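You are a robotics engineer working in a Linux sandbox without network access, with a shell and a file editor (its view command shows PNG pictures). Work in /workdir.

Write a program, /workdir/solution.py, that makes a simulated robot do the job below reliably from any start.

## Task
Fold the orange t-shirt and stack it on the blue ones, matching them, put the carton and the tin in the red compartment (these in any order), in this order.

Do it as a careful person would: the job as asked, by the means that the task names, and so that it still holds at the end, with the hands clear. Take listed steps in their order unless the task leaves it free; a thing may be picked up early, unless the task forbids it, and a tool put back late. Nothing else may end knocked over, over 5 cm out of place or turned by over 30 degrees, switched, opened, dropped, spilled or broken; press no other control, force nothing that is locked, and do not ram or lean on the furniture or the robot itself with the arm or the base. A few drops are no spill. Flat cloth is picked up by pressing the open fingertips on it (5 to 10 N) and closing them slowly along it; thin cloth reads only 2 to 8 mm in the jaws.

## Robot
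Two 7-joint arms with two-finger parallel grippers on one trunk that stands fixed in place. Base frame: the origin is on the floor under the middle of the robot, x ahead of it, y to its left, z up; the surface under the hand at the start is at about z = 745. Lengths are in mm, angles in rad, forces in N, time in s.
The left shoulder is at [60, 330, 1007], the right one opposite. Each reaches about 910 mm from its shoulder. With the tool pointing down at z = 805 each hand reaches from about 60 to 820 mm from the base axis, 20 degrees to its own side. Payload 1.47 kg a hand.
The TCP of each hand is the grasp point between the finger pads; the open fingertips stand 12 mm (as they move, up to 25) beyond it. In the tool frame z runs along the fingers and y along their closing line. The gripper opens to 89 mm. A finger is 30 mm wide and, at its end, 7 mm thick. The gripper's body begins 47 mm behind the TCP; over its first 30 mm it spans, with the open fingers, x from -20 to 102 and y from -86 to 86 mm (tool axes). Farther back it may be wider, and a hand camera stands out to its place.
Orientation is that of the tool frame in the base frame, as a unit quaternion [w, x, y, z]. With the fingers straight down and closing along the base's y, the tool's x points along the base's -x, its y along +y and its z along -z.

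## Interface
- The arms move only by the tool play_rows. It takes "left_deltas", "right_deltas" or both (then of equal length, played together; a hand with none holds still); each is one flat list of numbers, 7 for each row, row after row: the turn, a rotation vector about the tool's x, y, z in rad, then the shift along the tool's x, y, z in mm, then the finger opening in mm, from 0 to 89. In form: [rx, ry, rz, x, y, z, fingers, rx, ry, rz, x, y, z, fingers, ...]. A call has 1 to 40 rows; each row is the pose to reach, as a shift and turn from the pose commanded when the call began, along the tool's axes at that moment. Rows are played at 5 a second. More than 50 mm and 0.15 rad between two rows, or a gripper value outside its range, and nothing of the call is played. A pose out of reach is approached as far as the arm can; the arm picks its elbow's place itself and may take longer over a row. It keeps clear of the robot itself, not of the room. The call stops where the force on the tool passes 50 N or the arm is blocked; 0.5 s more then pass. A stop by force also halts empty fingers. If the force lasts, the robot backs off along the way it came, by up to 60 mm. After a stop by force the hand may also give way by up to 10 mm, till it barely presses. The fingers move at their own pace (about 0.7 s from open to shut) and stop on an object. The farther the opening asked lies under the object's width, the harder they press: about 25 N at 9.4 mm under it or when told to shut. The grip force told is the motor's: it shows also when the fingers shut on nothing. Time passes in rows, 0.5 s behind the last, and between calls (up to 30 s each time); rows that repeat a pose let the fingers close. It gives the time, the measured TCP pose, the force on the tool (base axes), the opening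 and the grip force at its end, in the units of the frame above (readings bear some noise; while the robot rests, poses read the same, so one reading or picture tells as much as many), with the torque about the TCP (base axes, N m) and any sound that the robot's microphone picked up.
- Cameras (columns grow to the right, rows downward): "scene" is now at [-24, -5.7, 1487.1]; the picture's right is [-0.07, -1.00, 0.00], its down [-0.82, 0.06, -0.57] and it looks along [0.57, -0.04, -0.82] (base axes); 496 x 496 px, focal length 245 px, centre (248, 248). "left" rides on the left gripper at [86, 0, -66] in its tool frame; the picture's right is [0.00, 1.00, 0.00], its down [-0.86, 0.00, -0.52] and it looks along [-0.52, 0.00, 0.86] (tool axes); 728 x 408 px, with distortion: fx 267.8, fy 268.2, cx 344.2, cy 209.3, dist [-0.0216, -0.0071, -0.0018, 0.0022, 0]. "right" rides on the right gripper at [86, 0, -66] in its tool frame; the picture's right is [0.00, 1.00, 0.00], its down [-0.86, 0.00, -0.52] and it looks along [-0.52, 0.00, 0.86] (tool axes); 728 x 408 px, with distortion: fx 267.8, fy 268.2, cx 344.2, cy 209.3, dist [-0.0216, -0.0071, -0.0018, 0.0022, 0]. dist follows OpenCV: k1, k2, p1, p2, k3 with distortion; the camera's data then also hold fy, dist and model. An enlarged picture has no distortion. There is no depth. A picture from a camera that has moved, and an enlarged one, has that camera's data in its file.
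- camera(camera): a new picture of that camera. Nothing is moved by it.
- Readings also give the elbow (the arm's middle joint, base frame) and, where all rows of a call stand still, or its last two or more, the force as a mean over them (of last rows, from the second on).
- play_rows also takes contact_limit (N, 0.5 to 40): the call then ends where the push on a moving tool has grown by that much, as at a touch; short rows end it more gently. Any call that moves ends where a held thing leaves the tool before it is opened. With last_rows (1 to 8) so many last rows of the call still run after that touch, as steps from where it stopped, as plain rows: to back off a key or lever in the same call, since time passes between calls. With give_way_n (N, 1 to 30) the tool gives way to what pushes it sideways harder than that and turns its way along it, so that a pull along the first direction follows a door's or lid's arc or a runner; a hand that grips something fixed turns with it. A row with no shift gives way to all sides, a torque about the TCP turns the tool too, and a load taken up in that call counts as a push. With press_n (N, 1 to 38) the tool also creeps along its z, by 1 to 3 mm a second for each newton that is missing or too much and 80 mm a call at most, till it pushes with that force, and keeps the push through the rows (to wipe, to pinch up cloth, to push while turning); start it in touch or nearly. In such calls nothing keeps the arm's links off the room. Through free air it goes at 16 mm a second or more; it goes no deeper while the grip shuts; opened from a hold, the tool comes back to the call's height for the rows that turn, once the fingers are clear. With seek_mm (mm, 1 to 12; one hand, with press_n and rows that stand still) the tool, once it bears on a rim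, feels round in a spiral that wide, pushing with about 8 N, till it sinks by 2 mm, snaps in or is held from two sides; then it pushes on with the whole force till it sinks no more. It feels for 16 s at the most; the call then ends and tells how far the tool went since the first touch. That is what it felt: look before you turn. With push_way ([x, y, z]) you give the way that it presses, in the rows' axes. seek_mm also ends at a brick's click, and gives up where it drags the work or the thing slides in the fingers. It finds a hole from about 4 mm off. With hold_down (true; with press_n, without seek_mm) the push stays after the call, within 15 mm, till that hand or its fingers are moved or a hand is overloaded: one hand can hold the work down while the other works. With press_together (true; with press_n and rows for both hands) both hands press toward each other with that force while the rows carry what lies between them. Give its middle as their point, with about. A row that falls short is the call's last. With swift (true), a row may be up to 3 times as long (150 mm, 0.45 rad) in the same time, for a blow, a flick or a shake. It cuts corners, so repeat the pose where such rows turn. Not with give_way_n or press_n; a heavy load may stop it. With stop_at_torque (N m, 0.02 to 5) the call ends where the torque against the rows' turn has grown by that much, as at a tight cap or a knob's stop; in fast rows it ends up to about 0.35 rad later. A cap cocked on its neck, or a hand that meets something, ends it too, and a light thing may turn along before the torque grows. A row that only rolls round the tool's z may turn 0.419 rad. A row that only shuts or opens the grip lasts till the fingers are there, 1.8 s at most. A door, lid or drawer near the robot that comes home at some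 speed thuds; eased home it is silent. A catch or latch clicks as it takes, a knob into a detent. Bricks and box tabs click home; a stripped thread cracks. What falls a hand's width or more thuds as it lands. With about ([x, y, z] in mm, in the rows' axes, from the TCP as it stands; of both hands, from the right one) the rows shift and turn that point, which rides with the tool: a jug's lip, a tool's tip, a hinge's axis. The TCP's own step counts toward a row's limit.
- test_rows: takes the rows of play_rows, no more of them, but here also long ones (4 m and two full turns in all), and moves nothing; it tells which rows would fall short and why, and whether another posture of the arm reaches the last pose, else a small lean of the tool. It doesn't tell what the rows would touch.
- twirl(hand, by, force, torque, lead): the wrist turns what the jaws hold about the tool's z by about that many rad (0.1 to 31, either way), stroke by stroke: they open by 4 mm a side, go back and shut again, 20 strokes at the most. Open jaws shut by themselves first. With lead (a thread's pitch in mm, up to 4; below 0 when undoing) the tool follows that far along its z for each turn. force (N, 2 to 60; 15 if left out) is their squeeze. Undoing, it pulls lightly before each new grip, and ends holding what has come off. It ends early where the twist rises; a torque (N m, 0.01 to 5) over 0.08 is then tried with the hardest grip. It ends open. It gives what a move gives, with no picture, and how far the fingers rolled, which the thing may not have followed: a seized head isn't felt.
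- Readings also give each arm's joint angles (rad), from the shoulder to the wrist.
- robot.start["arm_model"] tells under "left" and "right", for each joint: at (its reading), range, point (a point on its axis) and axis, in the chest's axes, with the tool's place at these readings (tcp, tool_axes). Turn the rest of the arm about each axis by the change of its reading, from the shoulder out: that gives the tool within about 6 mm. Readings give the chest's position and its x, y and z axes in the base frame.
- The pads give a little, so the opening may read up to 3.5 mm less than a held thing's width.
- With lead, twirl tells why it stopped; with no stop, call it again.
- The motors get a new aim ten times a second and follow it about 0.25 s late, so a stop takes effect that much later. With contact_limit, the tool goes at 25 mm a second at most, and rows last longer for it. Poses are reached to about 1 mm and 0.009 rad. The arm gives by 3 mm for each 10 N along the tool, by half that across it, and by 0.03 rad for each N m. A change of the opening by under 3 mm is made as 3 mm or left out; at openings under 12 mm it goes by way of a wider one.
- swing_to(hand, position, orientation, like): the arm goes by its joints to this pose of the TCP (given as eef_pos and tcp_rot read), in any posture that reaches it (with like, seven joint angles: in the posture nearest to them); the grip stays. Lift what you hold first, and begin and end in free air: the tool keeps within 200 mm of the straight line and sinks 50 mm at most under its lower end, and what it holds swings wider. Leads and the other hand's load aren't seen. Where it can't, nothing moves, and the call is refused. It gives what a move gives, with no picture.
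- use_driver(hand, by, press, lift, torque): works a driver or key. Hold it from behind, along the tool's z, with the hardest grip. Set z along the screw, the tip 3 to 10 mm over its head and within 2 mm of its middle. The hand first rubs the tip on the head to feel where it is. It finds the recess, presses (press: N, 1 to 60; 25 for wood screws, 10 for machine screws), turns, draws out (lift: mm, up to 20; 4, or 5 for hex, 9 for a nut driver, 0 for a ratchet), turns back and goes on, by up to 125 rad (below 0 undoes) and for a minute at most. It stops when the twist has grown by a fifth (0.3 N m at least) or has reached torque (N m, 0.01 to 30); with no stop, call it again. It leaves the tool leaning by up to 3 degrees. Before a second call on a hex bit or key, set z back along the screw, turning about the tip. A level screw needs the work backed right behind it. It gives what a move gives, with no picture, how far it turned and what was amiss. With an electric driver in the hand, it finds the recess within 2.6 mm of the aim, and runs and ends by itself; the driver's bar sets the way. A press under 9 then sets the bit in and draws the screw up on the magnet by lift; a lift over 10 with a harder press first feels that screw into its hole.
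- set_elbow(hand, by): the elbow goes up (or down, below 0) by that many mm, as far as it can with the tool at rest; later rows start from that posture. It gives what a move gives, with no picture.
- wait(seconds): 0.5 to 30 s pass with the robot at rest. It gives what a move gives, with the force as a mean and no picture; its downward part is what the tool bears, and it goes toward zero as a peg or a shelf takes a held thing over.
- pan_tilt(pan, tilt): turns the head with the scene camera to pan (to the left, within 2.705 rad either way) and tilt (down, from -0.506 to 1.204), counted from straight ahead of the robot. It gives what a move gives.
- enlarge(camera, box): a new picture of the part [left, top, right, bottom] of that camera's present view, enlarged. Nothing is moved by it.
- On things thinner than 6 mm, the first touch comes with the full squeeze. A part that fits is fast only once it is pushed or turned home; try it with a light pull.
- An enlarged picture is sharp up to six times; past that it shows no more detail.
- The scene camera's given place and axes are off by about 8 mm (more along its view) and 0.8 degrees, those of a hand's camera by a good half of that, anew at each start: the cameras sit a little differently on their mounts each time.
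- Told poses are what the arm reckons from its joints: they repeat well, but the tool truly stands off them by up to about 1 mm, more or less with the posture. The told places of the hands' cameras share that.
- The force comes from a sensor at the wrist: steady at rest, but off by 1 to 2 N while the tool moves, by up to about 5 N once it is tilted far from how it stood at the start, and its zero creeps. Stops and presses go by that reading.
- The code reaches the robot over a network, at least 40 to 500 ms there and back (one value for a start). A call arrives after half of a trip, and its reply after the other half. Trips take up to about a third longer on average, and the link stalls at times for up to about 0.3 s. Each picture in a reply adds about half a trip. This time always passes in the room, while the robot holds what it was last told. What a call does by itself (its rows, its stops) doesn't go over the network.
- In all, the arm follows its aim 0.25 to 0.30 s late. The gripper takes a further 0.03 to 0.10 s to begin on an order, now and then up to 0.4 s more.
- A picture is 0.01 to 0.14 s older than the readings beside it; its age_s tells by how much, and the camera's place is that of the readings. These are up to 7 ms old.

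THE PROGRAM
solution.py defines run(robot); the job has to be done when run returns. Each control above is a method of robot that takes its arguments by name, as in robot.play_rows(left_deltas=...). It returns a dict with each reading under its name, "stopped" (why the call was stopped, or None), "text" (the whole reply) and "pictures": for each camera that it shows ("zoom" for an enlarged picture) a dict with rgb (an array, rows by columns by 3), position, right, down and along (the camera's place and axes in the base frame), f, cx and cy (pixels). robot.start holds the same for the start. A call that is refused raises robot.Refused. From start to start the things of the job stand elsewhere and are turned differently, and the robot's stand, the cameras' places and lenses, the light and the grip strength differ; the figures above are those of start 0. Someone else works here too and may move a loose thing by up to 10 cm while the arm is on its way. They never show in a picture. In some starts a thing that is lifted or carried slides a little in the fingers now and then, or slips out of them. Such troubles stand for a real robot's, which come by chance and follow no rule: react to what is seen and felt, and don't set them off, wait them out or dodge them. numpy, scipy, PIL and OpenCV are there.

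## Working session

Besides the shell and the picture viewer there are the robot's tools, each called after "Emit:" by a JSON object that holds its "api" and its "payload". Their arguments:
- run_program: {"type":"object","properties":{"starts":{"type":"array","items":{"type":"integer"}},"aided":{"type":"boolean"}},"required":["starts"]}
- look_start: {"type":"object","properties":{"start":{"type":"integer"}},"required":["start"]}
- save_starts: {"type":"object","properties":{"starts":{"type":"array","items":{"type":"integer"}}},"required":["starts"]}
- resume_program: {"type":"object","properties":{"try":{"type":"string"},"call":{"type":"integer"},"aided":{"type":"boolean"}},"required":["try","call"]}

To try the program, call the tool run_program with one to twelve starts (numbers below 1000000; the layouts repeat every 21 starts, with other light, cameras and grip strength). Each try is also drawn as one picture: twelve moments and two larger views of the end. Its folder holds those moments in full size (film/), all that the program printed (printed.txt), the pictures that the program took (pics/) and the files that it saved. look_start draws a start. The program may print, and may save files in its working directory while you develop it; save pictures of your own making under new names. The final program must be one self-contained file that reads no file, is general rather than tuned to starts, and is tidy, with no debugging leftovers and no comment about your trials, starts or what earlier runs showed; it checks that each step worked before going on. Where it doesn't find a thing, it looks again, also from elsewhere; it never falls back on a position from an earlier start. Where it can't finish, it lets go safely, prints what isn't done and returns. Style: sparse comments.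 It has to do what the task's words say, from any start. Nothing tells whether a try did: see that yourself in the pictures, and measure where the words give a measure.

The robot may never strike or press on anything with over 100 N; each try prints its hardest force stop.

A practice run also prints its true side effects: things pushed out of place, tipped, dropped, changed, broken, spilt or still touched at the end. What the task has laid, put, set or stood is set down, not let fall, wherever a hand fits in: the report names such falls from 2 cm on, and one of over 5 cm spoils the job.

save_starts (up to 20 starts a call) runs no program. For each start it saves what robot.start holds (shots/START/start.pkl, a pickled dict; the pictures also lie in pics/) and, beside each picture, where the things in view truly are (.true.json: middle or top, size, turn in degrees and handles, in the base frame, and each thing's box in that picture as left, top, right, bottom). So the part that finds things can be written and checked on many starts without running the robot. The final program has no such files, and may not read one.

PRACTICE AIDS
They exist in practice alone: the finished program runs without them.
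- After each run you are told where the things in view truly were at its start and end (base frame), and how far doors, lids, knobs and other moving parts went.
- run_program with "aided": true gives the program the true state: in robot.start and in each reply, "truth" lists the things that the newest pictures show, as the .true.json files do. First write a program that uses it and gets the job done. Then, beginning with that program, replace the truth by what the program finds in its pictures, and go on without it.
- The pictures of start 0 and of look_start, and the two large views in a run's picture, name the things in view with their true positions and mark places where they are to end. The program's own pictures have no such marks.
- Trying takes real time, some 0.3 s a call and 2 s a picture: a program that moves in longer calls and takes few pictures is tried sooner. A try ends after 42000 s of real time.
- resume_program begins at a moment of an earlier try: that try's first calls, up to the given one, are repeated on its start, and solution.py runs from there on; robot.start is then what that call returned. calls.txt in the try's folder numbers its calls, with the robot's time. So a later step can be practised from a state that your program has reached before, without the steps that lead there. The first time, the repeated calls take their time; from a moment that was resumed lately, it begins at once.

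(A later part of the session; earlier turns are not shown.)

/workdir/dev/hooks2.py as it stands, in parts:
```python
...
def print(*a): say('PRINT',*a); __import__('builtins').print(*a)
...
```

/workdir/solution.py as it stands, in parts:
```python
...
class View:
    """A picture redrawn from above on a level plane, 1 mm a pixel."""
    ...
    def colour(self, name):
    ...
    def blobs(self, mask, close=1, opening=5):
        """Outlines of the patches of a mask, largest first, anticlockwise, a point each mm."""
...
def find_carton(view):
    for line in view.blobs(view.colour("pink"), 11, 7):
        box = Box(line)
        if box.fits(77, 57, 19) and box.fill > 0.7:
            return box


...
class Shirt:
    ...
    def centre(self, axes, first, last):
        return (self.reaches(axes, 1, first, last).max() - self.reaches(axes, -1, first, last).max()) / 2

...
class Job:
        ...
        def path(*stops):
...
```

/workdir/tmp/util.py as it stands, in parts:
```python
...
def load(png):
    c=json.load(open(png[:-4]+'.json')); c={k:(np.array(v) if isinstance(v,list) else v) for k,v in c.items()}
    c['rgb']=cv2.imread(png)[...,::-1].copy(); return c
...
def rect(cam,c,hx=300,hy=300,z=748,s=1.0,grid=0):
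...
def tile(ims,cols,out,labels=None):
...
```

```bash
cd /workdir/tmp && sed -n '175,240p' ../runs/034_start245/calls.txt | awk '{printf "%s:%s:%s ", $1,$2,substr($4,1,4)}'; echo; python - <<'E'
import glob,numpy as np,sys
sys.path.insert(0,'..')
import solution as S
from util import *
ims=[];lab=[]
for p in sorted(glob.glob('../runs/034_start245/pics/*_zoom.png')):
    n=int(p.split('/')[-1].split('_')[0])
    if not 208<n<275: continue
    c=load(p); P=c['position']
    if P[2]>1200: continue
    v=S.View(c,P[:2] if P[2]>950 else (466,-120),(150,190) if P[2]>950 else (70,70),771); k=S.find_carton(v)
    L=v.blobs(v.colour('pink'),11,7)
    print(n,P.round().tolist(),k and k.centre.round(),[(round(b.long),round(b.short),round(b.fill,2)) for b in map(S.Box,L[:2])],v.white.round())
    ims.append(rect(c,(466,-120) if P[1]<50 else P[:2],90,110,z=771,s=1.3)); lab.append(n)
tile(ims[:10],5,'a.png',lab[:10])
E
python neat.py 034 245,255,253,250,241,243,252,247,284,235,249,251 2>&1 | cut -c1-100; cp o.png o1.png
```

```text
175:387.7:play 176:388.8:play 177:391.3:play 178:393.7:play 179:395.7:swin 180:395.8:enla 181:398.0:swin 182:399.6:play 183:399.7:enla 184:401.1:swin 185:402.6:play 186:402.7:enla 187:404.4:swin 188:405.9:play 189:405.9:enla 190:407.6:swin 191:407.6:enla 192:410.0:swin 193:411.8:play 194:411.9:enla 195:414.6:play 196:414.7:enla 197:416.4:play 198:418.8:play 199:421.1:play 200:424.1:play 201:425.1:play 202:426.5:play 203:429.0:play 204:431.6:swin 205:431.6:enla 206:433.4:swin 207:434.8:play 208:434.9:enla 209:435.9:swin 210:437.3:play 211:437.4:enla 212:439.8:swin 213:441.3:play 214:441.3:enla 215:443.2:play 216:443.5:enla 217:444.4:play 218:446.8:play 219:449.0:play 220:451.1:swin 221:451.1:enla 222:452.9:swin 223:454.4:play 224:454.5:enla 225:455.5:swin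 226:457.0:play 227:457.1:enla 228:459.5:swin 229:461.0:play 230:461.0:enla 231:462.8:play 232:462.8:enla 233:463.7:play 234:465.9:play 235:468.1:play 236:470.9:swin 237:470.9:enla 238:473.6:swin 239:475.8:play 240:475.9:enla 
219 [614.0, -506.0, 1116.0] None [] [158. 137. 115.]
226 [610.0, -552.0, 1026.0] None [] [141. 122. 102.]
231 [450.0, 166.0, 1028.0] [464. 160.] [(71, 51, 0.98)] [195. 176. 154.]
233 [515.0, 90.0, 882.0] None [] [1. 1. 1.]
252 [452.0, -119.0, 1026.0] [ 461. -108.] [(71, 51, 0.97)] [185. 162. 139.]
254 [549.0, -108.0, 880.0] [ 471. -108.] [(68, 58, 0.94)] [176. 153. 131.]
269 [453.0, -118.0, 1026.0] [ 462. -108.] [(72, 51, 0.96)] [171. 149. 128.]
271 [549.0, -110.0, 880.0] [ 472. -108.] [(67, 58, 0.95)] [179. 156. 133.]
245 142 edges L+19 R-8 T+7 B+1 size +10 +8 fill 0.86 out 5 8 collar +9 turn +0 crease 0.048
255 268 edges L-4 R+2 T-2 B+1 size -3 -1 fill 0.90 out 2 2 collar +8 turn -1 crease 0.050
253 148 edges L+10 R-3 T+4 B-12 size +6 -9 fill 0.90 out 2 3 collar -1 turn +1 crease 0.040
250 147 edges L-5 R+2 T+3 B+5 size -2 +9 fill 0.87 out 4 3 collar +90 turn +0 crease 0.046
241 142 edges L+3 R+3 T+10 B+1 size +7 +5 fill 0.87 out 6 9 collar +8 turn +4 crease 0.050
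243 144 edges L+0 R+0 T+6 B+4 size -4 +11 fill 0.87 out 3 2 collar +89 turn +2 crease 0.053
252 197 edges L-7 R+9 T+3 B-5 size +1 -2 fill 0.88 out 2 4 collar -2 turn +0 crease 0.053
247 142 edges L+3 R-4 T+0 B-3 size -2 -2 fill 0.92 out 3 1 collar -3 turn +1 crease 0.047
284 144 edges L-15 R+5 T+13 B-6 size -9 +6 fill 0.89 out 4 1 collar -3 turn +0 crease 0.054
235 170 edges L-11 R+18 T-3 B-2 size +6 -6 fill 0.87 out 1 7 collar +9 turn +0 crease 0.059
249 145 edges L-4 R+0 T+1 B+3 size -4 +4 fill 0.88 out 6 1 collar +87 turn +0 crease 0.050
251 149 edges L+8 R-3 T+6 B+1 size +5 +7 fill 0.84 out 7 2 collar +89 turn +0 crease 0.064
```

View /workdir/tmp/a.png

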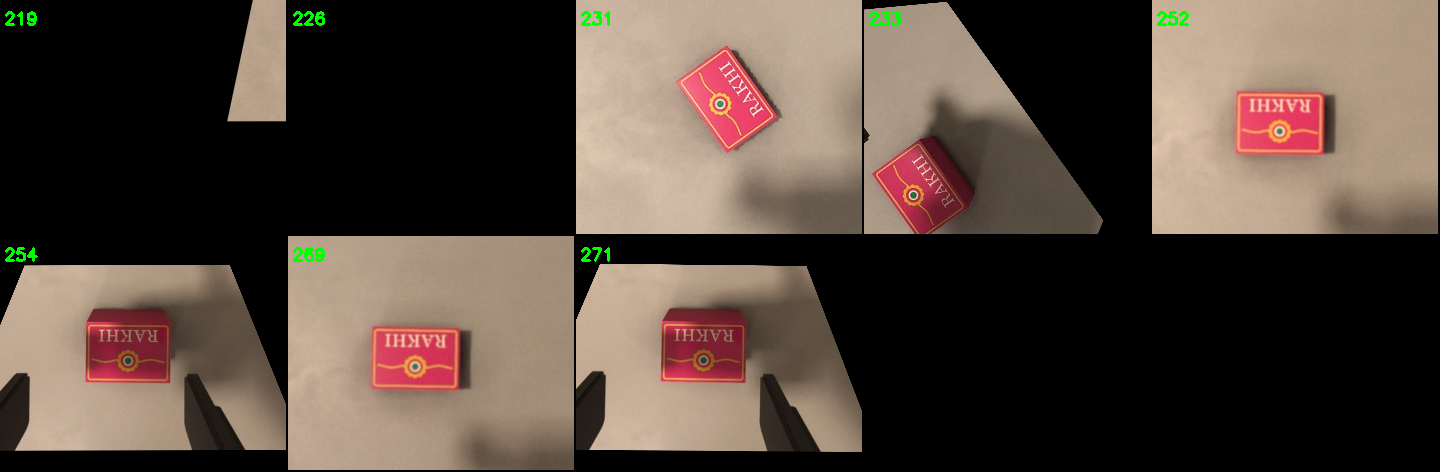

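```bash
cd /workdir; ls src dev tmp | head -120; wc -l src/*.py; cat src/*.py | cmp - solution.py && echo same
```

```text
dev:
base.py
e1.py
e2.py
e3.py
e4.py
e5.py
e6.py
edges.py
final.py
fp.py
hooks.py
hooks2.py
mock.py
mock2.py
s1.py
s2.py
src10
src11
src13
src9
src_1
stage.py
tidy_1.py
tidy_2.py
tidy_3.py
tidy_4.py
tidy_5.py
v10.py
v11.py
v12.py
v16.py
v18.py
v21.py
v9.py

src:
a_geom.py
b_vision.py
c_shapes.py
d_arms.py
e_job.py
f_fold.py
g_things.py
h_run.py

tmp:
a.png
all.png
b.png
cal.py
col.py
cr.py
cr2.py
cr3.py
dry.py
e1.png
e2.png
edg.py
ends.py
h.py
hemt.py
hp.py
j.py
keep200
lay.py
log.pkl
m.py
m1.png
m2.png
meas.py
met.py
mont.py
near.py
neat.py
new.py
notes.txt
o.png
o1.png
o2.png
o3.png
o4.png
o5.png
r.py
rt.py
seq.py
site200.py
sm.py
strip.py
strip2.py
sub.py
sw2.py
sweep.py
t019.json
t020.json
t023.json
t1.py
t2.py
t3.py
tags.py
util.py
va.py
vb.py
views.pkl
vis.py
vw.py
   86 src/a_geom.py
   83 src/b_vision.py
  206 src/c_shapes.py
  255 src/d_arms.py
  128 src/e_job.py
  306 src/f_fold.py
  181 src/g_things.py
   22 src/h_run.py
 1267 total
same
```

```bash
cd /workdir; grep -n "^def \|^class \|    def " solution.py
```

```text
22:class Trouble(Exception):
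26:class Crowded(Trouble):
30:def need(result, trouble):
36:def norm(v):
40:def unit(v):
44:def heading(a):
48:def angle(v):
52:def left_of(v):
56:def wrap(a, period=2 * PI):
60:def between(values, least, most):
64:def rectangle(half_u, half_v):
68:class Axes:
71:    def __init__(self, origin, way):
75:    def local(self, points):
78:    def world(self, points):
81:    def moved(self, u, v):
84:    def reversed(self, length=0):
90:def project(cam, points):
97:def corrected(cam, fix):
103:def disc(size):
107:class View:
110:    def __init__(self, cam, centre, half, z, white=None):
124:    def inside(self, line):
128:    def blank(self, line):
132:    def colour(self, name):
143:    def blobs(self, mask, close=1, opening=5):
152:def even(line):
162:def area(line):
166:def middle(line):
171:def finger_offset(cam, tip, rot):
173:    def silhouette(margin, back):
193:class Box:
196:    def __init__(self, line):
202:    def fits(self, long, short, slack):
206:def find_felt(view):
215:def find_pile(view):
222:def find_carton(view):
229:def find_tin(view):
233:    def within(colour, inner, outer):
243:def find_tin_on_edge(view):
258:def middle_near(line, point, radius):
262:class Shirt:
265:    def __init__(self, view, line):
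269:    def at(self, index):
272:    def collar(self, axes):
287:    def extreme(self, axes, u, v):
290:    def farthest_pair(self):
294:    def hem(self):
310:    def reach(self, axes, side, v):
316:    def reaches(self, axes, side, first, last):
319:    def centre(self, axes, first, last):
322:    def end(self, axes, way, u):
327:    def creases(self, outline):
333:    def flat_axes(self, guess):
344:    def folded_axes(self, guess, least, most):
358:    def bundle_axes(self, guess):
366:    def neat(self, axes):
379:def pose(xy, height, yaw, lean=(0, 0), grip=0):
384:def edit(q, by=(0, 0, 0), **parts):
393:def frame(q):
397:def tcp(q):
401:def azimuth(hand, point):
405:def distance(hand, point):
409:def wrist(hand, q):
415:def reachable(hand, q, closing=(0, 0)):
427:def posture(hand, q):
438:def links(hand, q):
447:def clearance(poses):
452:def yaw_for(hand, xy, closing, turn=0.0, camera=None):
457:    def cost(yaw):
464:def splay(hand, across):
469:def apart(points):
473:def share_out(first, second):
475:    def room(points):
484:class Arms:
485:    def __init__(self, robot):
492:    def width(self, hand):
495:    def measured(self, hand):
500:    def sync(self, hand):
507:    def call(self, name, **args):
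513:    def play(self, rows, **options):
535:    def go(self, goals, step=42, hold=0, **options):
549:    def carry(self, paths, **options):
559:    def swing(self, hand, q):
575:    def pinch(self, spots, gap, thick=5, least=1.5, centred=False, floor=0):
580:        def open_over(hand, wider):
610:    def let_go(self, wipes, gap):
620:    def free(self):
639:class Job:
640:    def __init__(self, robot):
652:    def tidy(picture):
655:    def enlarge(self, name, cam, centre, half, z):
662:    def park(self, hands=HANDS):
667:    def look(self, centre, half, z=TABLE + 3):
672:    def look_down(self, hand, xy, half, z, height):
682:    def glance(self, hand, xy, half, z):
688:    def calibrate(self):
706:        def misfit(fix):
712:    def survey(self):
717:    def find_tray(self, view):
726:    def over_tray(self, z):
729:    def on_tray(self, points, margin):
732:    def by_thing(self, points):
735:    def see_things(self):
743:    def see_shirt(self, centre=None, half=(300, 330), z=3):
761:    def choose_site(self, outline, spots, turns, pairs=()):
790:    def take(self, points, out, gap, site=None, **how):
800:    def hang_and_lay(self, site, length, gap, give, ease, drag=20, lean=0.2, floor=0, end=11, wipe=0, step=38):
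806:        def path(*stops):
830:    def turn_over(self, points, goals, out, gap, end, lean, wipe=0, **how):
844:    def drag_out(self):
856:    def shake_out(self):
877:    def grip_behind(self, tip):
882:    def hang_by_tips(self, tips):
896:    def hang_by_hem(self, axes, half):
909:    def spread(self, attempt):
937:    def first_side(self, axes):
953:    def second_side(self, axes):
972:    def fold_half(self, axes):
985:    def see_bundle(self, axes):
990:    def slide_tray(self, goal):
1009:    def tray_moved(self):
1012:    def return_tray(self):
1017:    def fetch_pile(self):
1034:    def lay_on(self, pile, axes, floor, aside):
1044:    def see_stacked(self):
1049:    def stack(self, axes):
1065:    def fold_and_stack(self):
1084:    def close_view(self, hand, xy, height=170):
1087:    def from_above(self, hand, name, xy):
1091:    def tip_back(self, hand, xy):
1105:    def locate(self, name):
1117:    def home_in(self, hand, name, xy):
1138:    def set_down(self, hand, rest):
1148:    def bring(self, hand, size, path, rest):
1157:    def release(self, hand, size):
1161:    def shift(self, hand, name, xy, places, floor, rise=33):
1177:    def take_out(self, name, box):
1194:    def lies_flat(self, xy):
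1203:    def other_place(self):
1210:    def put_away(self, name):
1236:    def put_both_away(self):
1247:def run(robot):
```

```bash
cd /workdir; cat src/a_geom.py src/b_vision.py; sed -n 1,115p src/c_shapes.py
```

```text
"""Fold the orange t-shirt, stack it on the blue pile, then put the carton and the tin in the red compartment."""
from contextlib import suppress
from itertools import combinations, count

import cv2
import numpy as np
from scipy.ndimage import gaussian_filter1d
from scipy.optimize import least_squares
from scipy.spatial.transform import Rotation
from scipy.stats import theilslopes

PI = np.pi
HANDS = ("left", "right")
SIDE = {"left": 1, "right": -1}
SHOULDER = {h: np.array([60.0, 330.0 * SIDE[h], 1007.0]) for h in HANDS}
DOWN = np.diag([-1.0, 1.0, -1.0])
TABLE = 745.0
TIP = 25.0
PILE, TRAY = np.array([94.5, 114.5]), np.array([130.0, 180.0])  # half sizes


class Trouble(Exception):
    pass


class Crowded(Trouble):
    pass


def need(result, trouble):
    if not result:
        raise Trouble(trouble)
    return result


def norm(v):
    return np.linalg.norm(v, axis=-1)


def unit(v):
    return np.asarray(v, float) / max(norm(v), 1e-9)


def heading(a):
    return np.array([np.cos(a), np.sin(a)])


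def angle(v):
    return np.arctan2(v[1], v[0])


def left_of(v):
    return np.array([-v[1], v[0]])


def wrap(a, period=2 * PI):
    return (a + period / 2) % period - period / 2


def between(values, least, most):
    return least <= np.min(values) and np.max(values) <= most


def rectangle(half_u, half_v):
    return np.array([(1, 1), (-1, 1), (-1, -1), (1, -1)]) * (half_u, half_v)


class Axes:
    """A frame on the table: v runs along `way`, u to the left of it."""

    def __init__(self, origin, way):
        self.origin, self.v = np.asarray(origin, float), unit(way)
        self.u = left_of(self.v)

    def local(self, points):
        return (np.asarray(points) - self.origin) @ np.array([self.u, self.v]).T

    def world(self, points):
        return self.origin + np.asarray(points, float) @ np.array([self.u, self.v])

    def moved(self, u, v):
        return Axes(self.world((u, v)), self.v)

    def reversed(self, length=0):
        return Axes(self.world((0, length)), -self.v)


# ---------------------------------------------------------------- pictures

def project(cam, points):
    d = np.asarray(points, float) - cam["position"]
    depth = np.maximum(d @ cam["along"], 1.0)
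    return np.stack([cam["cx"] + cam["f"] * (d @ cam["right"]) / depth,
                     cam["cy"] + cam["f"] * (d @ cam["down"]) / depth], -1)


def corrected(cam, fix):
    turn = Rotation.from_rotvec(fix[3:]).as_matrix()
    axes = {k: turn @ cam[k] for k in ("right", "down", "along")}
    return dict(cam, position=cam["position"] + fix[:3], **axes)


def disc(size):
    return cv2.getStructuringElement(cv2.MORPH_ELLIPSE, (size, size))


class View:
    """A picture redrawn from above on a level plane, 1 mm a pixel."""

    def __init__(self, cam, centre, half, z, white=None):
        self.corner = np.asarray(centre, float) + half
        rows, cols = np.mgrid[:int(2 * half[0]), :int(2 * half[1])]
        plane = np.stack([self.corner[0] - rows, self.corner[1] - cols, np.full(rows.shape, z)], -1)
        uv = project(cam, plane).astype(np.float32)
        self.rgb = cv2.remap(cam["rgb"], uv[..., 0], uv[..., 1], cv2.INTER_LINEAR)
        soft = cv2.GaussianBlur(self.rgb.astype(np.float32), (0, 0), 1.0) + 2
        if white is None:
            pale = (soft.min(2) > 0.62 * soft.max(2)) & (soft.min(2) > 60) & (soft.max(2) < 245)
            white = np.median(soft[pale], 0) if pale.any() else np.ones(3)
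        self.white, self.glare, self.lit = white, soft[..., 0] > 250, soft.max(2) > 22
        self.r, g, b = np.moveaxis(soft / white, 2, 0)
        self.g, self.b = g / self.r, b / self.r

    def inside(self, line):
        mask = np.zeros(self.r.shape, np.uint8)
        return cv2.fillPoly(mask, [np.round((self.corner - line)[:, ::-1]).astype(np.int32)], 1) > 0

    def blank(self, line):
        self.lit = self.lit & ~self.inside(line)
        return self

    def colour(self, name):
        g, b = self.g, self.b
        hue = g - 0.42 - 0.58 * b
        return self.lit & {"orange": (b < 0.6) & (hue > -0.11) & ((hue < 0.045) | self.glare),
                           "red": (hue < -0.2) & (b < 0.22 + 0.6 * g),
                           "pink": (b > 0.22 + 0.6 * g) & (b < 1.1) & ((hue < -0.2) | (b > g + 0.03) & (b > 0.6) & (g < 0.95)),
                           "reddish": (hue < -0.09) & (b < 1.1),
                           "gold": (hue > -0.02) & (b < 0.85),
                           "deep gold": (hue > -0.02) & (b < 0.55),
                           "blue": b > 1.9}[name]

    def blobs(self, mask, close=1, opening=5):
        """Outlines of the patches of a mask, largest first, anticlockwise, a point each mm."""
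        mask = cv2.morphologyEx(mask.astype(np.uint8), cv2.MORPH_CLOSE, disc(close))
        mask = cv2.morphologyEx(mask, cv2.MORPH_OPEN, disc(opening))
        found = cv2.findContours(mask, cv2.RETR_EXTERNAL, cv2.CHAIN_APPROX_NONE)[0]
        found = sorted((c for c in found if cv2.contourArea(c) > 150), key=cv2.contourArea, reverse=True)
        return [even(self.corner - c[:, 0, ::-1]) for c in found]


def even(line):
    line = gaussian_filter1d(line.astype(float), 1.5, axis=0, mode="wrap")
    if cv2.contourArea(line.astype(np.float32), True) < 0:
        line = line[::-1]
    line = np.vstack([line, line[:1]])
    along = np.r_[0, np.cumsum(norm(np.diff(line, axis=0)))]
    steps = np.arange(0, along[-1], 1.0)
    return np.stack([np.interp(steps, along, line[:, i]) for i in (0, 1)], -1)


def area(line):
    return cv2.contourArea(line.astype(np.float32))


def middle(line):
    m = cv2.moments(line.astype(np.float32))
    return np.array([m["m10"], m["m01"]]) / m["m00"]


def finger_offset(cam, tip, rot):
    """Where the shut fingertips show in a picture, against where they should; and how well they match."""
    def silhouette(margin, back):
        box = [tip + rot @ [i * (15 + margin), j * (6 + margin), z]
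               for i in (-1, 1) for j in (-1, 1) for z in (-back, margin)]
        hull = cv2.convexHull(project(cam, box).astype(np.float32))
        mask = np.zeros(cam["rgb"].shape[:2], np.uint8)
        return cv2.fillConvexPoly(mask, np.round(hull * 16).astype(np.int32), 255, cv2.LINE_AA, 4) / 255

    zone = silhouette(7, 17)
    inner = silhouette(0, 45) * zone
    if not inner.any():
        return np.zeros(2), 0
    kernel = ((zone - inner) / (zone - inner).sum() - inner / inner.sum()).astype(np.float32)
    x, y, w, h = cv2.boundingRect((zone > 0).astype(np.uint8))
    span = int(45 * cam["f"] / norm(tip - cam["position"]))
    grey = np.pad(np.clip(cam["rgb"].max(2), 45, 95).astype(np.float32) / 50, span, mode="edge")
    score = cv2.matchTemplate(grey[y:y + h + 2 * span, x:x + w + 2 * span], kernel[y:y + h, x:x + w], cv2.TM_CCORR)
    row, col = np.unravel_index(score.argmax(), score.shape)
    return np.array([col - span, row - span], float), score.max()


class Box:
    """The smallest rectangle round an outline, with v along its long sides."""

    def __init__(self, line):
        centre, (a, b), degrees = cv2.minAreaRect(line.astype(np.float32))
        self.centre, self.long, self.short = np.array(centre), max(a, b), min(a, b)
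        self.yaw = wrap(np.radians(degrees) + (PI / 2 if b > a else 0), PI)
        self.fill = area(line) / max(a * b, 1)

    def fits(self, long, short, slack):
        return abs(self.long - long) < slack and abs(self.short - short) < slack


def find_felt(view):
    """A thing that lies on the felt may cut it in two."""
    lines = view.blobs(view.colour("red"), 5, 11)[:4]
    for line in lines + [np.vstack(pair) for pair in combinations(lines, 2)]:
        box = Box(line)
        if 205 < box.long < 275 and 45 < box.short < 110:
            return box


def find_pile(view):
    for line in view.blobs(view.colour("blue"), 9):
        box = Box(line)
        if box.fits(230, 190, 40):
            return box


def find_carton(view):
    for line in view.blobs(view.colour("pink"), 11, 7):
        box = Box(line)
        if box.fits(77, 57, 19) and box.fill > 0.7:
            return box


def find_tin(view):
    """The lid is a red disc in a gold ring."""
    radius = norm(np.moveaxis(np.mgrid[-25:26, -25:26], 0, -1))

    def within(colour, inner, outer):
        zone = ((radius >= inner) & (radius < outer)).astype(np.float32)
        return cv2.filter2D(view.colour(colour).astype(np.float32), -1, zone / zone.sum())

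    score = within("reddish", 0, 18) * within("gold", 19, 24) * (1 - within("reddish", 19, 24))
    if score.max() > 0.45:
        centre = view.corner - np.unravel_index(score.argmax(), score.shape)
        return Box(centre + 25 * heading(np.linspace(0, 2 * PI, 24)).T)


def find_tin_on_edge(view):
    for line in view.blobs(view.colour("deep gold"), 15):
        box = Box(line)
        if box.fits(53, 36, 17):
            return box


FIND = {"tin": find_tin, "carton": find_carton}
COLLAR = np.array([(76, 15), (65, 8), (53, 0), (42, 7), (28, 11), (14, 14), (0, 14)], float)
COLLAR = np.vstack([COLLAR, COLLAR[-2::-1] * (-1, 1)])
LENGTH, HALF_BODY, FOLD = 430.0, 153.0, 85.0
SHAPE = np.array([(53, 0), (143, 43), (240, 130), (178, 205), (153, 205), (153, 430)], float)
SHAPE = np.vstack([SHAPE, SHAPE[::-1] * (-1, 1)])


def middle_near(line, point, radius):
    return line[norm(line - point) < radius].mean(0)


class Shirt:
    """The shirt's outline as it lies. Its own axes start at the collar and run to the hem."""

    def __init__(self, view, line):
        self.view, self.line, self.area, self.middle = view, line, area(line), middle(line)
        self.face_up = (view.inside(line) & ~view.colour("orange")).sum() > 1800

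    def at(self, index):
        return self.line[np.asarray(index) % len(self.line)]

    def collar(self, axes):
        """The point midway between the collar's tips, and how badly the outline there matches a collar."""
        model = COLLAR @ [-1, 1j]
        model = model - model.mean()
        local, best = axes.local(self.line), []
        starts = np.flatnonzero(local[:, 1] < local[:, 1].min() + 70)
        for span in range(100, 126, 3):
            steps = np.r_[-28, -15, np.linspace(0, span, 9).round(), span + 15, span + 28]
            seen = self.at(starts[:, None] + steps.astype(int)) @ [1, 1j]
            seen -= seen.mean(1, keepdims=True)
            error = (abs(seen) ** 2).sum(1) + (abs(model) ** 2).sum() - 2 * abs(seen @ model.conj())
            best.append((np.sqrt(error.min() / len(model)), starts[error.argmin()], span))
        misfit, first, span = min(best)
```

```bash
cd /workdir; cat src/d_arms.py src/e_job.py
```

```text
# ---------------------------------------------------------------- arms

def pose(xy, height, yaw, lean=(0, 0), grip=0):
    """The shut fingertips' x, y and height over the table; yaw; the level way that they lean; the opening."""
    return np.array([xy[0], xy[1], height, yaw, lean[0], lean[1], grip], float)


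def edit(q, by=(0, 0, 0), **parts):
    q = q.copy()
    for name, index in (("xy", slice(0, 2)), ("height", 2), ("yaw", 3), ("lean", slice(4, 6)), ("grip", 6)):
        if name in parts:
            q[index] = parts[name]
    q[:3] += by
    return q


def frame(q):
    return (Rotation.from_rotvec([q[5], -q[4], 0]) * Rotation.from_rotvec([0, 0, q[3]])).as_matrix() @ DOWN


def tcp(q):
    return q[:3] + (0, 0, TABLE) - TIP * frame(q)[:, 2]


def azimuth(hand, point):
    return angle(np.asarray(point[:2]) - SHOULDER[hand][:2])


def distance(hand, point):
    return norm(np.asarray(point)[..., :2] - SHOULDER[hand][:2])


def wrist(hand, q):
    z = frame(q)[:, 2]
    d = tcp(q) - 247 * z - SHOULDER[hand]
    return d - 76 * unit(d - z * (d @ z))


def reachable(hand, q, closing=(0, 0)):
    """The pose with the tool leant as far as the arm's length calls for, and little of that along `closing`."""
    q, way = q.copy(), heading(azimuth(hand, q))
    way = unit(way - 0.75 * (way @ closing) * np.asarray(closing))
    for _ in range(60):
        stretch = norm(wrist(hand, q))
        if 168 < stretch < 636:
            break
        q[4:6] += 0.02 * way * np.sign(stretch - 400)
    return q


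def posture(hand, q):
    """Joint angles for a pose with the elbow up."""
    upper, fore = 297.7, 351.2
    d = wrist(hand, q)
    way, r = angle(d), min(norm(d), 645)
    elbow = PI + 0.4 - np.arccos((upper ** 2 + fore ** 2 - r ** 2) / (2 * upper * fore))
    lift = np.arctan2(norm(d[:2]), d[2]) - np.arccos((upper ** 2 + r ** 2 - fore ** 2) / (2 * upper * r)) - 0.177
    pitch = PI - lift - elbow - q[4:6] @ heading(way)
    return [float(j) for j in (-SIDE[hand] * way, lift, 0, elbow, 0, pitch, SIDE[hand] * (q[3] - way) - PI)]


def links(hand, q):
    """Points along the hand and the arm, with the elbow up."""
    d, z = wrist(hand, q), frame(q)[:, 2]
    lift = posture(hand, q)[1] + 0.177
    elbow = SHOULDER[hand] + 297.7 * np.array([*heading(angle(d)) * np.sin(lift), np.cos(lift)])
    joints = [tcp(q) - 50 * z, tcp(q) - 247 * z, SHOULDER[hand] + d, elbow, SHOULDER[hand]]
    return np.vstack([np.linspace(a, b, 9) for a, b in zip(joints, joints[1:])])


def clearance(poses):
    left, right = (links(h, reachable(h, poses[h])) for h in HANDS)
    return norm(left[:, None] - right).min()


def yaw_for(hand, xy, closing, turn=0.0, camera=None):
    """A yaw that shuts the jaws along `closing`, leaves the wrist room to turn, and has the camera toward `camera`."""
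    neutral = azimuth(hand, xy) + SIDE[hand] * PI
    options = angle(closing) + PI / 2 + PI * np.arange(-5, 6)

    def cost(yaw):
        twist = max(abs(yaw - neutral), abs(yaw + turn - neutral))
        return twist + 100 * (twist > 2.8) + (0 if camera is None else 5 * heading(yaw) @ unit(camera))

    return min(options, key=cost)


def splay(hand, across):
    """The lean that keeps the wrists apart when the left fingertips are only `across` from the right ones."""
    return -SIDE[hand] * unit(across) * np.clip((200 - norm(across)) / 280, 0, 0.26)


def apart(points):
    return points["left"] - points["right"] if len(points) > 1 else np.array([0.0, 400.0])


def share_out(first, second):
    """The first point for the left hand and the second for the right, unless the arms have more room the other way."""
    def room(points):
        across = apart(points)
        gap = clearance({h: pose(p, 0, 0, splay(h, across)) for h, p in points.items()})
        far = max(distance(h, p) for h, p in points.items())
        return min(gap, 145) - max(0, far - 820) - 100 * (unit(across)[1] < -0.55)

    return max(({"left": first, "right": second}, {"left": second, "right": first}), key=room)


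class Arms:
    def __init__(self, robot):
        self.robot, self.last, self.q = robot, robot.start, {}
        for h in HANDS:
            roll = self.last[h + "_joint angles"][6]
            self.q[h] = pose((0, 0), 0, azimuth(h, self.last[h + "_eef_pos"]) + SIDE[h] * (PI + roll), grip=self.width(h))
            self.sync(h)

    def width(self, hand):
        return self.last[hand + "_grip_width"]

    def measured(self, hand):
        w, x, y, z = self.last[hand + "_tcp_rot"]
        rot = Rotation.from_quat([x, y, z, w]).as_matrix()
        return np.array(self.last[hand + "_eef_pos"]) + TIP * rot[:, 2], rot

    def sync(self, hand):
        tip, rot = self.measured(hand)
        lean = unit(rot[:2, 2]) * np.arccos(np.clip(-rot[2, 2], -1, 1))
        upright = Rotation.from_rotvec([-lean[1], lean[0], 0]).as_matrix() @ rot @ DOWN
        old = self.q[hand]
        self.q[hand] = pose(tip, tip[2] - TABLE, old[3] + wrap(angle(upright[:, 0]) - old[3]), lean, old[6])

    def call(self, name, **args):
        reply = getattr(self.robot, name)(**args)
        if "left_eef_pos" in reply:
            self.last = reply
        return reply

    def play(self, rows, **options):
        """Plays poses, a row each. Returns why the arms stopped early, or None."""
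        total = max(len(v) for v in rows.values())
        for first in range(0, total, 40):
            args = {}
            for h, poses in rows.items():
                p0, r0, flat = tcp(self.q[h]), frame(self.q[h]), []
                for i in range(first, min(total, first + 40)):
                    q = self.q[h] = poses[min(i, len(poses) - 1)]
                    flat += [*Rotation.from_matrix(r0.T @ frame(q)).as_rotvec(), *r0.T @ (tcp(q) - p0), q[6]]
                args[h + "_deltas"] = [float(x) for x in flat]
            reply = self.call("play_rows", **args, **options)
            for h in rows:
                short = any(key.startswith(h + " hand out of reach") for key in reply)
                off = norm(np.array(reply[h + "_eef_pos"]) - tcp(self.q[h])) > 9
                if reply["stopped"] or short or off or "press_n" in options:
                    self.sync(h)
            if reply["stopped"]:
                return reply["stopped"]
            if first + 40 < total and any(norm(self.q[h][:3] - rows[h][first + 39][:3]) > 3 for h in rows):
                return "out of reach"

    def go(self, goals, step=42, hold=0, **options):
        """Moves through a list of poses for each hand, `step` mm a row at most (one value, or one for each leg)."""
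        goals = {h: [reachable(h, q) for q in (g if isinstance(g, list) else [g])] for h, g in goals.items()}
        legs = max(len(g) for g in goals.values())
        now, rows = {h: self.q[h] for h in goals}, {h: [] for h in goals}
        for leg, size in enumerate(np.broadcast_to(step, legs)):
            aim = {h: g[min(leg, len(g) - 1)] for h, g in goals.items()}
            change = {h: aim[h] - now[h] for h in goals}
            n = max(1, *(int(np.ceil(max(norm(c[:3]) / size, (abs(c[3]) + norm(c[4:6])) / 0.14))) for c in change.values()))
            for h in goals:
                rows[h] += [edit(now[h] + change[h] * i / n, grip=aim[h][6]) for i in range(1, n + 1)]
            now = aim
        return self.play({h: r + r[-1:] * hold for h, r in rows.items()}, **options)

    def carry(self, paths, **options):
        """Moves cloth along paths. If one hand loses it, the other goes on, so that it is laid down and does not fall."""
        stop = self.go(paths, **options)
        if stop and "left the tool" in stop:
            hand = next(iter(paths))
            nearest = np.argmin([norm(q[:3] - self.q[hand][:3]) for q in paths[hand]])
            stop = self.go({h: path[nearest:] for h, path in paths.items()}, **options)
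        if stop and "left the tool" not in stop:
            raise Trouble("a hand was stopped")

    def swing(self, hand, q):
        """Goes through free air to a pose, with the elbow up."""
        q = reachable(hand, edit(q, grip=self.q[hand][6]))
        if np.allclose(q, self.q[hand], atol=0.02):
            return
        x, y, z, w = Rotation.from_matrix(frame(q)).as_quat()
        try:
            reply = self.call("swing_to", hand=hand, position=tcp(q).tolist(),
                              orientation=[float(v) for v in (w, x, y, z)], like=posture(hand, q))
        except self.robot.Refused:
            self.go({hand: q})
            return
        self.q[hand] = q
        if reply["stopped"] or norm(np.array(reply[hand + "_eef_pos"]) - tcp(q)) > 8:
            self.sync(hand)

    def pinch(self, spots, gap, thick=5, least=1.5, centred=False, floor=0):
        """Pinches up at least `least` mm of cloth with each hand, gathering more where it got too little.

        A spot is the pose of the inner finger, which stays put (of the middle, if centred), and the way to the outer one.
        """
        def open_over(hand, wider):
            q, out = spots[hand]
            shift = out * (gap / 2 * (not centred) - 0.8 * wider)
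            q = reachable(hand, edit(q, by=(*shift, 0), height=floor + thick + 2, grip=gap + wider), out)
            return edit(q, by=(0, 0, 18 * norm(q[4:6])))

        low = {h: open_over(h, 0) for h in spots}
        if len(low) > 1 and clearance(low) < 120:
            raise Crowded("the hands would meet")
        for h in low:
            self.swing(h, edit(low[h], height=floor + 125))
        for wider in (7, 14, 21, None):
            if self.go({h: [edit(q, by=(0, 0, 22)), q] for h, q in low.items()}, step=(46, 14)):
                break
            rows = {}
            for h in low:
                q = self.q[h]
                shift = -spots[h][1] * q[6] / 2 * (not centred)
                shut = [edit(q, by=(*shift * t, 0), grip=q[6] * (1 - t)) for t in (0.25, 0.5, 0.75, 1, 1)]
                rows[h] = [q] * max(3, thick // 3) + shut
            self.play(rows, press_n=7)
            missed = [h for h in low if not least <= self.width(h) < 20]
            if not missed:
                return
            if wider:
                opened = {h: edit(self.q[h], grip=low[h][6]) for h in missed}
                self.go({h: [q, q, edit(q, by=(0, 0, 28))] for h, q in opened.items()}, step=16)
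                low = {h: open_over(h, wider) for h in missed}
        raise Trouble("the cloth could not be pinched up")

    def let_go(self, wipes, gap):
        """Opens each hand, strokes the cloth's edge out along its wipe, and draws back."""
        goals = {}
        for h, wipe in wipes.items():
            opened = edit(self.q[h], grip=gap)
            q, back = edit(opened, by=(*wipe, 0)), -frame(opened)[:, 2]
            clear = edit(q, by=60 * back)
            goals[h] = [opened, opened, q, edit(q, by=16 * back), clear, edit(clear, height=max(170, clear[2]))]
        self.go(goals, step=(46, 46, 16, 16, 30, 46))

    def free(self):
        """Lowers what the hands hold, lets go and lifts them."""
        for h in HANDS:
            self.sync(h)
        holding = [h for h in HANDS if 0.6 < self.width(h) and self.q[h][6] < self.width(h) and self.q[h][2] > 15]
        if holding:
            self.go({h: edit(self.q[h], height=min(self.q[h][2], 110)) for h in holding})
            self.go({h: edit(self.q[h], height=10) for h in holding}, step=8, contact_limit=4)
        for h in HANDS:
            self.let_go({h: (0, 0)}, min(89, max(30, self.width(h) + 16)))


# ---------------------------------------------------------------- the job

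PILE_TOP, FELT = 47.0, 5.0
GRIP = {"carton": (70, 8, -3), "tin": (50, 12, 0)}  # width, squeeze, height
PLACE = {"carton": 52, "tin": 60}  # from the compartment's middle


class Job:
    def __init__(self, robot):
        self.arms = Arms(robot)
        self.failures = (Trouble, ValueError, robot.Refused)
        self.scene = self.tidy(robot.start["pictures"]["scene"])
        self.fix = np.zeros(6)
        self.white = self.tray = self.home = self.shirt = None
        self.things, self.put, self.near, self.right = {}, {}, 250, -440
        self.corners = count(0.6, 2.4)

    # ---- looking

    @staticmethod
    def tidy(picture):
        return {k: np.asarray(v) if isinstance(v, (list, tuple)) else v for k, v in picture.items()}

    def enlarge(self, name, cam, centre, half, z):
        corners = [[centre[0] + i * half[0], centre[1] + j * half[1], z] for i in (-1, 1) for j in (-1, 1)]
        uv = project(cam, corners)
        rows, cols = cam["rgb"].shape[:2]
        box = np.clip([*uv.min(0), *uv.max(0)], 0, (cols - 1, rows - 1) * 2)
        return self.tidy(self.arms.call("enlarge", camera=name, box=[int(v) for v in box])["pictures"]["zoom"])

    def park(self, hands=HANDS):
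        for h in hands:
            y = 560 if h == "left" else max(-560, self.right - 60)
            self.arms.swing(h, pose((540, y), 240, SIDE[h] * PI))

    def look(self, centre, half, z=TABLE + 3):
        self.park()
        cam = corrected(self.enlarge("scene", self.scene, centre, half, z), self.fix)
        return View(cam, centre, half, z, self.white)

    def look_down(self, hand, xy, half, z, height):
        """A view from a hand's camera, held over a place."""
        self.park([h for h in HANDS if h != hand])
        yaw = SIDE[hand] * PI
        q = pose(xy, height, yaw, -0.3 * heading(yaw))
        q[:2] -= (frame(q) @ (86, 0, -66 - TIP))[:2]
        self.arms.swing(hand, q)
        self.arms.go({hand: edit(self.arms.q[hand], grip=89)}, hold=3)
        return self.glance(hand, xy, half, z)

    def glance(self, hand, xy, half, z):
        tip, rot = self.arms.measured(hand)
        cam = {"position": tip + rot @ (86, 0, -66 - TIP), "right": rot @ (0, 1, 0), "down": rot @ (-0.857, 0, -0.515),
               "along": rot @ (-0.515, 0, 0.857), "f": 268, "cx": 344, "cy": 209, "rgb": np.empty((408, 728, 0))}
        return View(self.enlarge(hand, cam, xy, half, z), xy, half, z)

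    def calibrate(self):
        """Corrects the scene camera's place by where the shut fingertips show."""
        seen = []
        self.park()
        for x, y, height in ((400, -40, 85), (620, -90, 150), (440, -200, 85), (560, -260, 150)):
            if len(seen) >= 6:
                break
            for h in HANDS if y < self.arms.q["left"][1] - 150 else HANDS[::-1]:
                self.arms.swing(h, pose((x, y + 140 * SIDE[h]), height + 60, SIDE[h] * PI, (-0.35 if x < 500 else -0.15, 0)))
            self.arms.go({h: edit(self.arms.q[h], height=height, grip=0) for h in HANDS}, hold=4)
            cam = self.enlarge("scene", self.scene, (x, y), (100, 210), TABLE + height)
            for h in HANDS:
                tip, rot = self.arms.measured(h)
                offset, score = finger_offset(cam, tip, rot)
                if score > 0.6:
                    seen.append((cam, tip, project(cam, tip) + offset))
            self.arms.go({h: edit(self.arms.q[h], height=210) for h in HANDS})

        def misfit(fix):
            errors = [(project(corrected(cam, fix), tip) - uv) * norm(tip - cam["position"]) / cam["f"] for cam, tip, uv in seen]
            return np.concatenate([*errors, fix[:3] / 7, fix[3:] / 0.011])

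        self.fix = least_squares(misfit, np.zeros(6), loss="soft_l1", f_scale=2, x_scale=[7] * 3 + [0.011] * 3).x

    def survey(self):
        self.white = self.look((560, -120), (150, 150)).white
        self.find_tray(self.look((500, -450), (300, 320), TABLE + 7))
        self.near, self.right = self.tray.origin - (190, 0)

    def find_tray(self, view):
        felt = find_felt(view)
        for y in (-520, -300):
            felt = felt or find_felt(self.look_down("right", (560, y), (230, 260), TABLE + 7, 370))
        if felt is None:
            raise Trouble("the red compartment is not in sight")
        way = heading(wrap(felt.yaw + PI / 2, PI))
        self.tray = Axes(felt.centre - 134 * way, way)

    def over_tray(self, z):
        return self.look_down("right", self.tray.world((0, -20)), (240, 210), TABLE + z, 370)

    def on_tray(self, points, margin):
        return (abs(self.tray.local(points)) < TRAY + margin).all(-1)

    def by_thing(self, points):
        return np.any([norm(points - thing) < 70 for thing in self.things.values()], axis=0)

    def see_things(self):
        view = self.look((self.near + 270, self.right + 560), (280, 400), TABLE + 23)
        if self.shirt is not None:
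            view.blank(self.shirt.line)
        seen = {name: box.centre for name, find in FIND.items() if (box := find(view))}
        self.things.update(seen)
        return seen

    def see_shirt(self, centre=None, half=(300, 330), z=3):
        whole = ((self.near + 330, self.right + 330), (400, 690))
        for centre, half in ([] if centre is None else [(centre, half)]) + [whole]:
            view = self.look(centre, half, TABLE + z)
            lines = view.blobs(view.colour("orange"))
            if lines and area(lines[0]) > 9000 and (abs(lines[0] - centre) < np.array(half) - 4).all():
                self.shirt = Shirt(view, lines[0])
                return self.shirt
        for hand, y in (("left", 330), ("right", -50), ("right", -430)):
            view = self.look_down(hand, (560, y), (300, 400), TABLE + z, 420)
            lines = view.blobs(view.colour("orange"))
            if lines and area(lines[0]) > 9000:
                self.shirt = Shirt(view, lines[0])
                return self.shirt
        raise Trouble("the orange t-shirt is not in sight")
```

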